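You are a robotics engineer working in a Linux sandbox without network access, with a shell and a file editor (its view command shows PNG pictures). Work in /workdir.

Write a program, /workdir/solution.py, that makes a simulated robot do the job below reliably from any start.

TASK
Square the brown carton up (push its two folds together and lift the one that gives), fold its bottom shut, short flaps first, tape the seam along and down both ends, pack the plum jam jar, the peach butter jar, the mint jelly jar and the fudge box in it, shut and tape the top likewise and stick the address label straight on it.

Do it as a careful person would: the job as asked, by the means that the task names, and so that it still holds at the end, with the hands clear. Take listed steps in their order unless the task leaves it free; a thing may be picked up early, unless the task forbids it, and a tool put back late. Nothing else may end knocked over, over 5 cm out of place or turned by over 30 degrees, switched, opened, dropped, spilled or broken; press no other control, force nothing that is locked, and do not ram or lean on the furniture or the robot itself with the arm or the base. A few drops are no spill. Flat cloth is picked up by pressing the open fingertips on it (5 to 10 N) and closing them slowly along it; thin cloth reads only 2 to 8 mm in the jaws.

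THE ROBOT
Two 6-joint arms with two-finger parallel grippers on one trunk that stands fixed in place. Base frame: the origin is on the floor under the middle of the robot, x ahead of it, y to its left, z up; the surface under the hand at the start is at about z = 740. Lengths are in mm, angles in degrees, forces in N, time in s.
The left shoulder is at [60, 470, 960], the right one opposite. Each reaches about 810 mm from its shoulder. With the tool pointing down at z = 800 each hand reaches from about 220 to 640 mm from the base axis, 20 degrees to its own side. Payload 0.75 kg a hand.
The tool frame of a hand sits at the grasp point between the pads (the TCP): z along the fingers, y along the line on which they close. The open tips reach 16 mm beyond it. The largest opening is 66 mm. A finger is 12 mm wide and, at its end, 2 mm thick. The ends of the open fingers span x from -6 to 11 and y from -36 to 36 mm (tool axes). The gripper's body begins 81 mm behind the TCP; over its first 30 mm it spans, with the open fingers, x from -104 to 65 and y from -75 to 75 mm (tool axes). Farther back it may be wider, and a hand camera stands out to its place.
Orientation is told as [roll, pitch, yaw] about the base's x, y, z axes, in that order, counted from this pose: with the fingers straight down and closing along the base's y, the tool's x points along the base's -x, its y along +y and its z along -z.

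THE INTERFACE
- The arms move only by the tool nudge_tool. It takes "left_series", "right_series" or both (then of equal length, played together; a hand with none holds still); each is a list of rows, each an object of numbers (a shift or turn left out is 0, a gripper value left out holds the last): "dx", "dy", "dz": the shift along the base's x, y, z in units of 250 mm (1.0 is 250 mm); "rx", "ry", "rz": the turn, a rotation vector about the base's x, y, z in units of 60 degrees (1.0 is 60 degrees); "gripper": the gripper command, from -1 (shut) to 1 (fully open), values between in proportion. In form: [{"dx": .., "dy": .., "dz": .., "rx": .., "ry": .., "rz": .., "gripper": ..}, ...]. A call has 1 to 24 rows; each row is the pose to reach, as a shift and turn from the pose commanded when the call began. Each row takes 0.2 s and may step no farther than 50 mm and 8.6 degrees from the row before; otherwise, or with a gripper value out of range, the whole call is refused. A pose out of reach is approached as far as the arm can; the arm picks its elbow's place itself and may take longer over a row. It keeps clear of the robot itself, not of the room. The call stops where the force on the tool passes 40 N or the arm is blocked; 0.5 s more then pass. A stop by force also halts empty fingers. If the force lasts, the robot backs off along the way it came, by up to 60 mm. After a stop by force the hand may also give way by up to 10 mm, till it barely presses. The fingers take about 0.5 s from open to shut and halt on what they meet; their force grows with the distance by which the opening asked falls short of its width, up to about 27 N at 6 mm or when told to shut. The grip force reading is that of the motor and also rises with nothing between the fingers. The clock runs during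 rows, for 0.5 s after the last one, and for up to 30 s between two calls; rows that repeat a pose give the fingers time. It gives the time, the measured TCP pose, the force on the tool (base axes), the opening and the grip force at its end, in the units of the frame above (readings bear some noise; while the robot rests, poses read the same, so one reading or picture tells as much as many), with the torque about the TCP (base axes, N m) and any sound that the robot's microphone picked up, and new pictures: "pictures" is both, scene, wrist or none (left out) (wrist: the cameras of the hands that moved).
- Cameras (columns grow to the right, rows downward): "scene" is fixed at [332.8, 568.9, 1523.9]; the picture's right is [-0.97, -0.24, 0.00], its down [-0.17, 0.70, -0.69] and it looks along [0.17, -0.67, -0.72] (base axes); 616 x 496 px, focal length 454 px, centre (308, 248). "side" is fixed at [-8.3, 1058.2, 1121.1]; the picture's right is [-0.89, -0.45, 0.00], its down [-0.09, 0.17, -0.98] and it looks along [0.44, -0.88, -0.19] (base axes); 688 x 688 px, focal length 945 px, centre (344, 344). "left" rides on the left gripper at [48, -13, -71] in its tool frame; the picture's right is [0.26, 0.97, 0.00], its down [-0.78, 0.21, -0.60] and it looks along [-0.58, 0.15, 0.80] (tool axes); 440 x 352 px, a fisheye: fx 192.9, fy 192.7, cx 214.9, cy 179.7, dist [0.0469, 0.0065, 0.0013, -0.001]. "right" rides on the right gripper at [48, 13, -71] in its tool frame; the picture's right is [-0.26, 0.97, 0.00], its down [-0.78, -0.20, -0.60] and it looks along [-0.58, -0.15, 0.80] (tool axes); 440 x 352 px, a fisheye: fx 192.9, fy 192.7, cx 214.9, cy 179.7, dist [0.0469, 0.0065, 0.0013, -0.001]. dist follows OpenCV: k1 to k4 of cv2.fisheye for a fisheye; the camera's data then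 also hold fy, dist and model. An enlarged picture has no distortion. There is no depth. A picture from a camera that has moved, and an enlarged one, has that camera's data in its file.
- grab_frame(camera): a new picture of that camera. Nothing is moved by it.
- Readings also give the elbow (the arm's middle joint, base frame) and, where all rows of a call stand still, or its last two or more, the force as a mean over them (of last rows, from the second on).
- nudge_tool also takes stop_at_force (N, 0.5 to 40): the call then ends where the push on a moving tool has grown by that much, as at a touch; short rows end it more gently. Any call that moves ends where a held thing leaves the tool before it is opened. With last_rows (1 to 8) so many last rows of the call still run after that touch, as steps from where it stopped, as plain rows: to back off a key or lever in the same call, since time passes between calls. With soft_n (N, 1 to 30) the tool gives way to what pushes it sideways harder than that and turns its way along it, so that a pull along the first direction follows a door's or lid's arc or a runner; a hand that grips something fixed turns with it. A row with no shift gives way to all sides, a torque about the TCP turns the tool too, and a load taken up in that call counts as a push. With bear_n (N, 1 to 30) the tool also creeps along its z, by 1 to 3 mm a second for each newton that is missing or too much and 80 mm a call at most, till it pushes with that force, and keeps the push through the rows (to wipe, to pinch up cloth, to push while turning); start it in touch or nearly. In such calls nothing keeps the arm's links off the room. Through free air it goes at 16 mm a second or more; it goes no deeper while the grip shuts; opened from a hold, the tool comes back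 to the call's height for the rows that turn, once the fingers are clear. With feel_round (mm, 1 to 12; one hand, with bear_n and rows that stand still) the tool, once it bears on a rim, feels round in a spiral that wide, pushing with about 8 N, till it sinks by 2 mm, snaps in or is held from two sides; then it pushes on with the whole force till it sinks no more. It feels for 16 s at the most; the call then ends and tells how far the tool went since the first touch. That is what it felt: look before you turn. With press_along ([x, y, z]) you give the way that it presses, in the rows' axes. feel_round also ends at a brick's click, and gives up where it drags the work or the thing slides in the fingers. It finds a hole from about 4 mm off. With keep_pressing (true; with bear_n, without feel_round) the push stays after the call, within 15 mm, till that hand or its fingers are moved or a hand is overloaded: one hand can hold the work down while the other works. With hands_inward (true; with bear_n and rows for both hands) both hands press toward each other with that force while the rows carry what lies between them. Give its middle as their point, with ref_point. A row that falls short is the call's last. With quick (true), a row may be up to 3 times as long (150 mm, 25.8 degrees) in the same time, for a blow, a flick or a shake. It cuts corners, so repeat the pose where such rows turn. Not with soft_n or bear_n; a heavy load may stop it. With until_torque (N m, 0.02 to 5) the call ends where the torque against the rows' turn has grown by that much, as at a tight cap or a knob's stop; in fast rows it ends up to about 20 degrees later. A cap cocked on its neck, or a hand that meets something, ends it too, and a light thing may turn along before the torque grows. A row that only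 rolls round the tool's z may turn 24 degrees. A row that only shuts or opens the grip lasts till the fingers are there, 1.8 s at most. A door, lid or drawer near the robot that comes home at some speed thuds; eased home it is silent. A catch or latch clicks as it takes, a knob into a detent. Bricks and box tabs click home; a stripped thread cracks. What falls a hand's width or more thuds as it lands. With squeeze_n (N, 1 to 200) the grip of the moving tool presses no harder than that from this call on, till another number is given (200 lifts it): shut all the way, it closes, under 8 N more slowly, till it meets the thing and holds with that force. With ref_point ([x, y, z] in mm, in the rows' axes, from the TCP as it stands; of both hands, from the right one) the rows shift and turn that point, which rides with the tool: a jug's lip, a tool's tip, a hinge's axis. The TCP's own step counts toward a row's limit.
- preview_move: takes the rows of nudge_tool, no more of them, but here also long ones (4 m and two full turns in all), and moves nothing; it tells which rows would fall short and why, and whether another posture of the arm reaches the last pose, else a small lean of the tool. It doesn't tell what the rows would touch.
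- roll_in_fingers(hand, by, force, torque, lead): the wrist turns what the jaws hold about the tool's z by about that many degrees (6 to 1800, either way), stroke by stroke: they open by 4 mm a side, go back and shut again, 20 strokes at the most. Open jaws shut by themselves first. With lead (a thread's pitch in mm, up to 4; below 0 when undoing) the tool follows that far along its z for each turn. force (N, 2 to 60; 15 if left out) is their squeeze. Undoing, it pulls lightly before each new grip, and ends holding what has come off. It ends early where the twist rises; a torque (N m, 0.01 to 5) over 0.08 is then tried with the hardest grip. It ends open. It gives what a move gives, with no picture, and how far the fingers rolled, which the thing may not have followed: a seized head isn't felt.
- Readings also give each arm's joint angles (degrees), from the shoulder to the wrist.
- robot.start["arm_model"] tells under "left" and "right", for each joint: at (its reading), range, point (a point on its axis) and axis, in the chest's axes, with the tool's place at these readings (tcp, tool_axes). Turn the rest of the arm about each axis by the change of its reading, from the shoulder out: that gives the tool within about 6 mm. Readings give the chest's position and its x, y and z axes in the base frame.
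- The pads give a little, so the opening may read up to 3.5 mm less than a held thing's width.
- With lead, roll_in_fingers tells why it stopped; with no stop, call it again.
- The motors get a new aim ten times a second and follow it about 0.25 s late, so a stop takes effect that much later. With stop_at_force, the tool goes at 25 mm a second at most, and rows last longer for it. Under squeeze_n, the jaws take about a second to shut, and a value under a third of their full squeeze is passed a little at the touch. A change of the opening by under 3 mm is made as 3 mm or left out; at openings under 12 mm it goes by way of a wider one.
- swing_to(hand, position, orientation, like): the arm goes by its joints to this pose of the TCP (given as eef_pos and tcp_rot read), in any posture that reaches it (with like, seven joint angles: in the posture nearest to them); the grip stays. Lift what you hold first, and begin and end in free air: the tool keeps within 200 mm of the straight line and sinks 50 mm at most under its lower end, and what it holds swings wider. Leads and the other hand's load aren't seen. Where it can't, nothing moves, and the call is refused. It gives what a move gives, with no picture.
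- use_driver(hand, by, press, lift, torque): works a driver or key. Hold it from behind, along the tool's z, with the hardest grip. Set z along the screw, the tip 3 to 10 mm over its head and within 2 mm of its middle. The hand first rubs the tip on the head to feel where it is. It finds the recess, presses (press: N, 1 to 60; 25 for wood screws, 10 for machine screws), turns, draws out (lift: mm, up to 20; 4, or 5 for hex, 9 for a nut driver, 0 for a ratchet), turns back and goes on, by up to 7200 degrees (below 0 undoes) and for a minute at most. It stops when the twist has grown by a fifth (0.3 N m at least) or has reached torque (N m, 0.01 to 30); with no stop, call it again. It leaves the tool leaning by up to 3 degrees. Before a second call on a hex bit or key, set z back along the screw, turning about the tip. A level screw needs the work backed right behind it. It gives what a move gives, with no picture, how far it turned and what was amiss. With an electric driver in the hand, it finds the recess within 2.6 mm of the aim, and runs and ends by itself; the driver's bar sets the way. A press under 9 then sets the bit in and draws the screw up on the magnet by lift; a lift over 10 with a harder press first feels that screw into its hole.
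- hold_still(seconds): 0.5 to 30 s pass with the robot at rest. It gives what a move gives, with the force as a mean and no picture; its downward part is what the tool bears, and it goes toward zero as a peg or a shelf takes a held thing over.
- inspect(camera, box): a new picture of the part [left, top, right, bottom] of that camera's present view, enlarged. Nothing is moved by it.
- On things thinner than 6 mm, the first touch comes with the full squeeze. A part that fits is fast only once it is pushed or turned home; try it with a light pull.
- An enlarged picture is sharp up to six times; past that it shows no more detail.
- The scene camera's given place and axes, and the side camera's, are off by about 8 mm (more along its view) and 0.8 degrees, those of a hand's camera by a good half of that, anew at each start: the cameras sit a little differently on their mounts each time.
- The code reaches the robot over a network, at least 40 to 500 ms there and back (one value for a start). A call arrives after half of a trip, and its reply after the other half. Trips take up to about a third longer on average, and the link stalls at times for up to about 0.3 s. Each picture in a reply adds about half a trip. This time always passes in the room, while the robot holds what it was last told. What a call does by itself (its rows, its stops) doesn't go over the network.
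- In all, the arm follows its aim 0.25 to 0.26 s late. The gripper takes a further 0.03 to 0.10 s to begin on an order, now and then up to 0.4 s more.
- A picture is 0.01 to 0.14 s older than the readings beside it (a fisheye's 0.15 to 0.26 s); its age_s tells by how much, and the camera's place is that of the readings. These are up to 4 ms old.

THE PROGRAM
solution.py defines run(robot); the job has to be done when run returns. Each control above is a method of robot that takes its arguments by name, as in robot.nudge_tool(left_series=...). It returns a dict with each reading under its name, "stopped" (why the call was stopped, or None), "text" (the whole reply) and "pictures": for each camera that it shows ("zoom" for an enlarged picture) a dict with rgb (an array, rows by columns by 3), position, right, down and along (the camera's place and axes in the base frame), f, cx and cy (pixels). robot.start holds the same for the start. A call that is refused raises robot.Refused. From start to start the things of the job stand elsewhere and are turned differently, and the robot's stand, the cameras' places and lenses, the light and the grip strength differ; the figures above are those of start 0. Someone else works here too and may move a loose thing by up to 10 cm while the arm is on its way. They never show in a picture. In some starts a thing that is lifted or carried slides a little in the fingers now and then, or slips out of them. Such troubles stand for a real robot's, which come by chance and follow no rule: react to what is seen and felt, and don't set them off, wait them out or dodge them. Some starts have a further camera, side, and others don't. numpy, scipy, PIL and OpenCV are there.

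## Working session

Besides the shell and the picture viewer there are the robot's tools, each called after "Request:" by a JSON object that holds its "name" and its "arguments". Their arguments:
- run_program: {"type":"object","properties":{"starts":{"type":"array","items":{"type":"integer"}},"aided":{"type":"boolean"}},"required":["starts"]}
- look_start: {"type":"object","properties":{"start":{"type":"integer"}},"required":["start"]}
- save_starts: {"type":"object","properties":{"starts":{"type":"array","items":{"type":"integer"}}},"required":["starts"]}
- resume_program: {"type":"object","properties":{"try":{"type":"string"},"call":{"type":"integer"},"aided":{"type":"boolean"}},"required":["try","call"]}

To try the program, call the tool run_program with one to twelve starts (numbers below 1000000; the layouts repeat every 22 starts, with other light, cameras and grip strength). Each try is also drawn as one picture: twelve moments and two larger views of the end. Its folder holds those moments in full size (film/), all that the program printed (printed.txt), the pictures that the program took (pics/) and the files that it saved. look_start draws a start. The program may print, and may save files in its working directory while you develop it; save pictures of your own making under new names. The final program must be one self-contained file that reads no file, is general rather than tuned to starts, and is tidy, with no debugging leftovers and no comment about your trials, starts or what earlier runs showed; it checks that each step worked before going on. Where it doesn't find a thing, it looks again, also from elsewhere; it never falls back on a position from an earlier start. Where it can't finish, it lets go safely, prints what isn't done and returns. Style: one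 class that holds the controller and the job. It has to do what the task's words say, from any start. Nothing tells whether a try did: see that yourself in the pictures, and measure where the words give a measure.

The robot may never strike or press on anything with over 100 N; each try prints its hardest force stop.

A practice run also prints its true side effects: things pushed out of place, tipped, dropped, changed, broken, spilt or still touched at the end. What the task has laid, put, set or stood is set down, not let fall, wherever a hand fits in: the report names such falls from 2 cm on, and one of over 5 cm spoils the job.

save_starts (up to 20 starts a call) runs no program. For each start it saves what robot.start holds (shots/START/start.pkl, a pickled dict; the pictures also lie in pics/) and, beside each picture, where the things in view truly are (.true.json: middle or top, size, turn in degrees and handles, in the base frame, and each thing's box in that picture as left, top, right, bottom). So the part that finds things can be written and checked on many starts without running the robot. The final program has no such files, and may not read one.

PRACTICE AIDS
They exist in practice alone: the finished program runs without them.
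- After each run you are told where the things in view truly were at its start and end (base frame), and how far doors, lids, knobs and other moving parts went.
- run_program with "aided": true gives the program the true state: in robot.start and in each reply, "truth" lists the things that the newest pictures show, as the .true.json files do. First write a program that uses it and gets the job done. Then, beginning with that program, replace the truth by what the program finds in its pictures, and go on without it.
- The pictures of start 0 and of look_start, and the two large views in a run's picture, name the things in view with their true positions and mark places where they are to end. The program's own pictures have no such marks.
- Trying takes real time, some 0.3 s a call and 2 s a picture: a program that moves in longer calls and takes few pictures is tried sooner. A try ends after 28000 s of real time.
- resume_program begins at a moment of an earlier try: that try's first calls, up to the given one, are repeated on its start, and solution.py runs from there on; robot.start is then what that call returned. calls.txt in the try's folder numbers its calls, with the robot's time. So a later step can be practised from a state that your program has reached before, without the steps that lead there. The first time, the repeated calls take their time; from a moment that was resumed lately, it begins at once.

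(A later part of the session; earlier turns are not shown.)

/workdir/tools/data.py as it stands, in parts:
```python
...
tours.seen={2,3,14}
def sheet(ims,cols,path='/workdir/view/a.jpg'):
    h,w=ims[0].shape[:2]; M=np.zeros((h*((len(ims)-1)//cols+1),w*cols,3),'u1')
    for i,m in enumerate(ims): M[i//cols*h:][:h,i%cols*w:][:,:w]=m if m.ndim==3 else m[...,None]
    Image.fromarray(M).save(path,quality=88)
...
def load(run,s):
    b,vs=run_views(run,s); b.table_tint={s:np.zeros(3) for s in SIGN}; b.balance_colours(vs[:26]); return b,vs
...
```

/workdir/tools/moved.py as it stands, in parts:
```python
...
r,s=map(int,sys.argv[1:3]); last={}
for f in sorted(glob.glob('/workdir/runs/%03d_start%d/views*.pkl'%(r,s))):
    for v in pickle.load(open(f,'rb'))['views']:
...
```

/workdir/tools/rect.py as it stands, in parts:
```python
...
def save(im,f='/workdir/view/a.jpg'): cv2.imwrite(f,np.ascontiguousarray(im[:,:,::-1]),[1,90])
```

```bash
cd /workdir && for s in 149 139 133 136 148; do echo S$s; grep -A11 '^\[-128' runs/086_start$s/log.txt | grep -v '^--\|\[-150\|\[0 1\|^\[ *0 ' | sed 's/\[ */[/g; s/  */ /g' | awk '/^\[-128/{printf "\n"} /grip/{printf "G%s ",$3; next} /taped/{printf "T%s%s%s",$3,$4,$5; next} /^\[-1[13]/{sub(/ e .*F/," F"); printf "%s; ",$0}' | sed 's/\[-110 /[/g; s/ 40 / /g; s/F-\?[0-9]* //g'; echo; done
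```

```text
S149

[-132 -14 40] p-1.9 rrrrr; G[34.4 [-132 -14 40] p-2.0 rrrrr; [-116 -14 40] p-2.2 rrrrr; [-14 -20] p-8.4 rrrrr; [-32 -20] p-8.5 rrrrr; [-52 -20] p-7.3 rrrrr; [-52 -24] p-10.6 rrrrr; [-52 47 -24] p-8.5 rrrrrs; 
[-132 -14 40] p-1.9 rrrr; G[33.7 [-132 -14 40] p-2.0 rrrr; [-116 -14 40] p-3.4 rrrr; [-14 -20] p-10.4 rrrrr; [-32 -20] p-9.9 rrrrrr; [-52 -20] p-10.2 rrrrrr; [-52 47 -20] p-8.1 rrrrrrs; T546
G[35.2 [-132 -14 40] p-2.1 rrrr; [-116 -14 40] p-2.4 rrrr; [-14 -20] p-8.4 rrrrr; [-32 -20] p-8.0 rrrrr; [-52 -20] p-7.1 rrrrr; [-52 -24] p-11.5 rrrrrsr; [-52 47 -24] p-8.8 rrrrrsr; [-52 54 -24] p-7.4 rrrrrsrs; 
[-132 -14 40] p-2.1 rrrr; G[36.4 [-132 -14 40] p-2.0 rrrr; [-116 -14 40] p-2.1 rrrr; [-14 -20] p-8.5 rrrr; [-32 -20] p-7.7 rrrr; [-52 -20] p-8.0 rrrr; [-52 47 -20] p-6.1 rrrrs; T544
[-132 -14 40] p-1.9 rrrr; G[33.1 [-132 -14 40] p-2.2 rrrr; [-116 -14 40] p-2.2 rrrr; [-14 -20] p-8.6 rrrrr; [-32 -20] p-7.3 rrrrr; [-32 -24] p-10.9 rrrrrr; [-52 -24] p-11.1 rrrrrrr; [-52 47 -24] p-9.2 rrrrrrrsr; [-52 54 -24] p-7.2 rrrrrrrsrs; 
S139

[-132 -14 40] p-2.0 rrrrr; G[35.9 [-132 -14 40] p-1.9 rrrrr; [-116 -14 40] p-2.4 rrrrr; [-14 -20] p-8.7 rrrrrr; [-32 -20] p-8.2 rrrrrr; [-52 -20] p-7.9 rrrrrr; [-52 47 -20] p-6.9 rrrrrr; [-52 54 -20] p-6.1 rrrrrrs; 
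[-132 -14 40] p0.5 rrrrr; G[30.1 [-132 -14 40] p0.5 rrrrr; [-116 -14 40] p-3.1 rrrrrr; [-14 -20] p-10.0 rrrrrrr; [-32 -20] p-9.6 rrrrrrrr; [-52 -20] p-10.8 rrrrrrrr; [-52 47 -20] p-7.6 rrrrrrrrs; 
[-132 -14 40] p-2.1 rrrrr; G[34.1 [-116 -14 40] p-2.4 rrrrr; [-14 -20] p-9.3 rrrrrr; [-32 -20] p-9.1 rrrrrrr; [-52 -20] p-7.8 rrrrrrrr; [-52 47 -20] p-6.9 rrrrrrrr; [-52 54 -20] p-6.1 rrrrrrrrs; 
S133

[-132 -14 40] p-1.8 rrrrr; G[40. [-132 -14 40] p-1.9 rrrrr; [-116 -14 40] p-2.4 rrrrr; [-14 -20] p-10.4 rrrrrr; [-32 -20] p-10.9 rrrrrrr; [-52 -20] p-10.8 rrrrrrrr; [-52 47 -20] p-7.7 rrrrrrrr; [-52 54 -20] p-7.2 rrrrrrrrs; 
[-132 -14 40] p-1.7 rrrrr; G[38.5 [-132 -14 40] p-2.3 rrrrr; [-116 -14 40] p-1.9 rrrrr; [-14 -20] p-11.4 rrrrrr; [-32 -20] p-9.9 rrrrrrr; [-52 -20] p-10.0 rrrrrrrr; [-52 47 -20] p-8.6 rrrrrrrrsr; [-52 54 -20] p-7.2 rrrrrrrrsrs; 
S136

[-132 -14 40] p-1.7 rrrr; G[34.2 [-132 -14 40] p-2.1 rrrr; [-116 -14 40] p-2.2 rrrr; [-14 -20] p-9.1 rrrr; [-32 -20] p-8.5 rrrrr; [-52 -20] p-9.0 rrrrrr; [-52 47 -20] p-6.6 rrrrrrs; T446
[-132 -14 40] p-2.0 rrrrr; G[14. [-132 -14 40] p-2.1 rrrrr; [-116 -14 40] p-2.4 rrrrr; [-14 -20] p-8.2 rrrrrr; [-14 -24] p-10.7 rrrrrrr; [-32 -24] p-8.7 rrrrrrr; [-52 -24] p-10.5 rrrrrrrrsr; [-52 47 -24] p-7.5 rrrrrrrrsrs; 
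S148

[-132 -14 40] p-2.0 rrrr; G[41.4 [-132 -14 40] p-1.9 rrrr; [-116 -14 40] p-2.5 rrrr; [-14 -20] p-11.2 rrrrr; [-32 -20] p-10.2 rrrrrr; [-52 -20] p-10.0 rrrrrrr; [-52 47 -20] p-7.9 rrrrrrr; [-52 54 -20] p-6.8 rrrrrrrs; 
[-132 -14 40] p-2.0 rrrr; G[40.9 [-132 -14 40] p-1.7 rrrr; [-116 -14 40] p-2.2 rrrr; [-14 -20] p-11.4 rrrrr; [-32 -20] p-9.8 rrrrrr; [-52 -20] p-10.9 rrrrrrr; [-52 47 -20] p-8.8 rrrrrrrsr; [-52 54 -20] p-7.5 rrrrrrrsrs; 
```

```bash
cd /workdir && ./lg 86 132 bottom 120 | sed -n '96,$p' | grep -v '^\[110' | cut -c1-110 | head -42; cat > tools/seq.py <<'E'
# usage: seq.py run start t0 t1 [cols] -> sheet of the hand-camera looks in that time
import sys,pickle,glob,cv2,numpy as np
from PIL import Image
r,s,t0,t1=map(int,sys.argv[1:5]); ims=[]
for f in sorted(glob.glob('/workdir/runs/%03d_start%d/views*.pkl'%(r,s))):
    for v in pickle.load(open(f,'rb'))['views']:
        if t0<=v['time']<=t1 and (not sys.argv[6:] or v['by'] in sys.argv[6:]):
            m=v['rgb'].copy(); cv2.putText(m,'%d %s'%(v['time'],v['by']),(3,18),0,.6,(255,0,0),2); ims.append(m)
cols=int(sys.argv[5]) if sys.argv[5:] else 3; ims=ims[:cols*3]
h,w=ims[0].shape[:2]; M=np.zeros((h*((len(ims)-1)//cols+1),w*cols,3),'u1')
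for i,m in enumerate(ims): M[i//cols*h:][:h,i%cols*w:][:,:w]=m
Image.fromarray(M).save('/workdir/view/a.jpg',quality=85)
E
python3 tools/seq.py 86 132 380 700 3 measure_gun
```

```text
[84 4 88] p-0.3 e [1 0 6] F-1 rrr
[76 -12 88] p0.7 e [3 -1 6] F-1 rrr
[55 -22 88] p2.2 e [7 -2 2] F-5 rrr
[55 55 86] p-0.7 e [0 0 0] F-7 rrr
[150 55 84] p-0.7 e [-1 -2 5] F-5 rrrs
! grip [22.7 -0.8 -0.5] [-0.2 -3.1 1.4] 0.81
[145 -45 84] p-0.3 e [0 -1 8] F-2 rrrs
[116 -45 84] p-0.6 e [2 0 -7] F-5
[116 -6 84] p-0.6 e [0 0 -1] F-4 rrr
! grip [6.6 -1.3 -1.2] [-0.1 -3.4 2.8] 0.91
[116 26 86] p-0.8 e [0 3 -9] F-7 rrr
[92 24 88] p-0.1 e [1 -2 3] F-5 rrr
[84 4 88] p-0.2 e [1 -1 5] F-2 rrr
[76 -13 88] p0.3 e [2 -1 8] F-3 rrr
[55 -22 88] p2.2 e [8 -3 3] F-4 rrr
[55 55 86] p-0.7 e [1 -1 1] F-7 rrr
! MISHAP the tape would not take
! grip [6.5 0.5 -1.6] [0.2 -6. -0.5] 0.94
! limit right [7.5 -9.1 111. -174.3 -79.5 -3.3]
! carton inverted [373.7 15.5 -23.4 0.5] [51. 69. 85. 20.] 0.74
err [-0.1 0.6] -0.0 true [1. 91. 91. 102. 103.]
! tape 0.81 [3.2 0.3 0. ]
pinched | l e[1 0 0] F[-1 3 1] o0 | r e[-1 0 4] F[1 1 1] o66
! MISHAP the long flap was not gripped
! carton inverted [373.6 15.8 -23.2 0.6] [51. 69. 85. 27.] 0.76
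err [-0.4 0.8] 0.2 true [1. 91. 91. 102. 103.]
! tape 0.82 [0. 0. 0.]
pinched | l e[0 -1 2] F[-1 4 1] o0 | r e[0 1 -3] F[0 -1 0] o66
! MISHAP the long flap was not gripped
! carton inverted [373.3 15.8 -23.1 0.8] [51. 69. 85. 27.] 0.76
err [-0.6 0.7] 0.3 true [1. 91. 91. 102. 103.]
! tape 0.82 [0. 0. 0.]
pinched | l e[0 -1 0] F[-1 3 1] o0 | r e[0 2 -4] F[0 0 1] o66
! MISHAP the long flap was not gripped
! carton inverted [373.4 15.4 -23.1 0.9] [51. 69. 85. 27.] 0.76
err [-0.4 0.4] 0.3 true [1. 91. 91. 102. 103.]
! tape 0.82 [0. 0. 0.]
pinched | l e[0 -3 1] F[0 3 2] o0 | r e[-1 1 -4] F[-1 -1 2] o66
! MISHAP the long flap was not gripped
! carton inverted [373.4 15.6 -23. 0.9] [51. 69. 85. 26.] 0.76
err [-0.5 0.6] 0.3 true [1. 91. 91. 102. 103.]
! tape 0.82 [0. 0. 0.]
```

View /workdir/view/a.jpg

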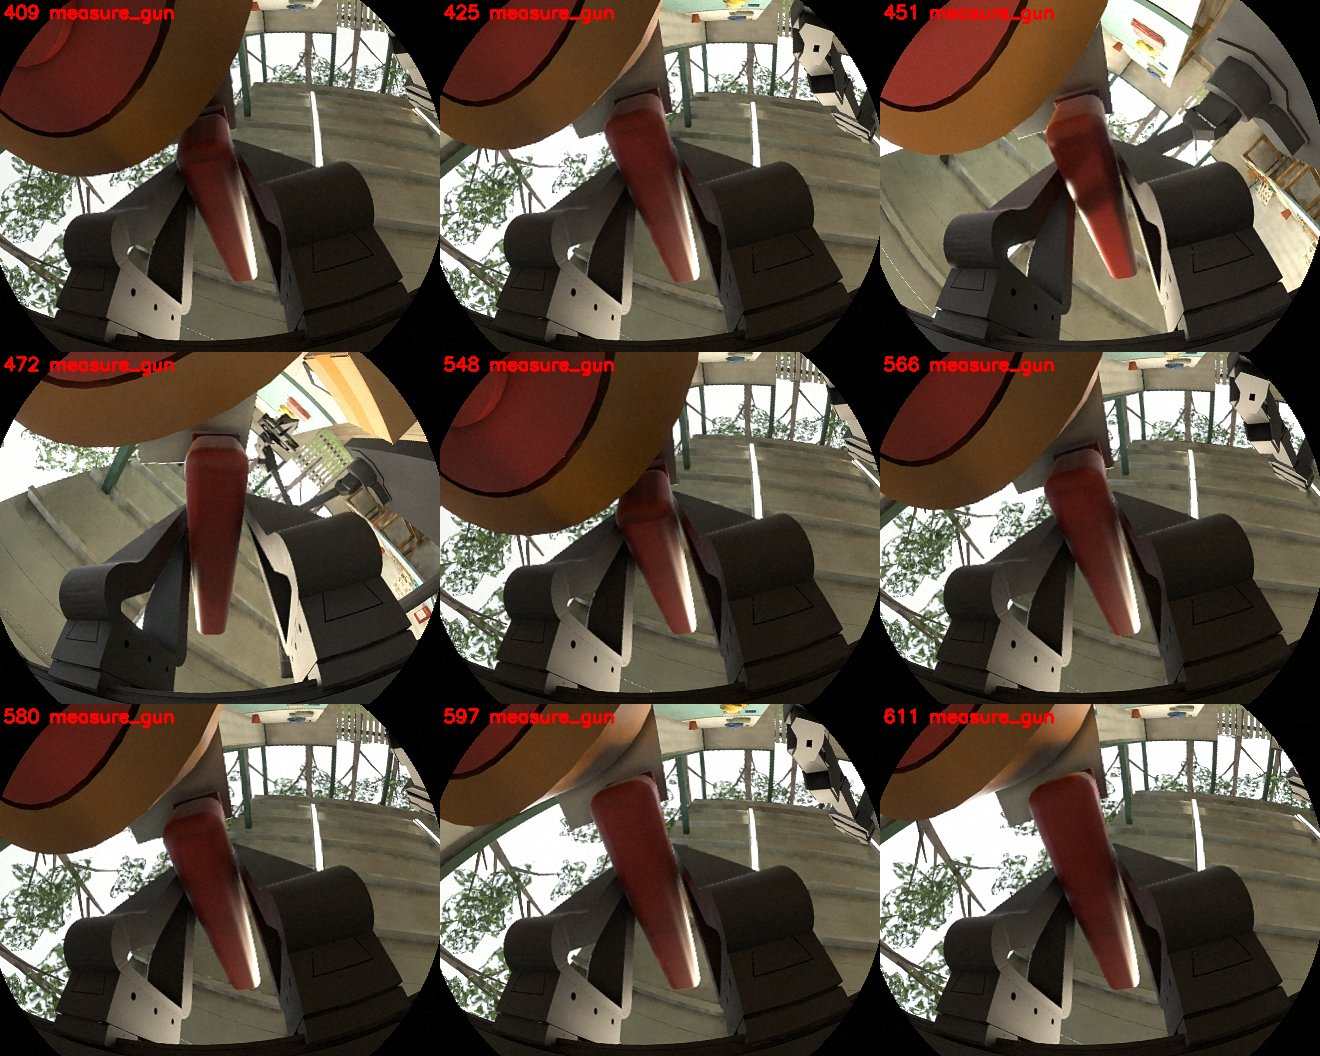

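```bash
cd /workdir && ls && wc -l src/*
```

```text
data
exp
final
lg
lib.py
mk
old
pics
pv
runs
shots
solution.py
src
st
start0
tools
view
  292 src/a_geometry.py
  263 src/b_control.py
   87 src/c_calibrate.py
   93 src/d_see.py
  144 src/e_fit.py
  139 src/j_find.py
  247 src/k_open.py
  216 src/m_pack.py
  167 src/n_shut.py
  175 src/o_tape.py
   65 src/p_label.py
   53 src/x_job.py
 1941 total
```

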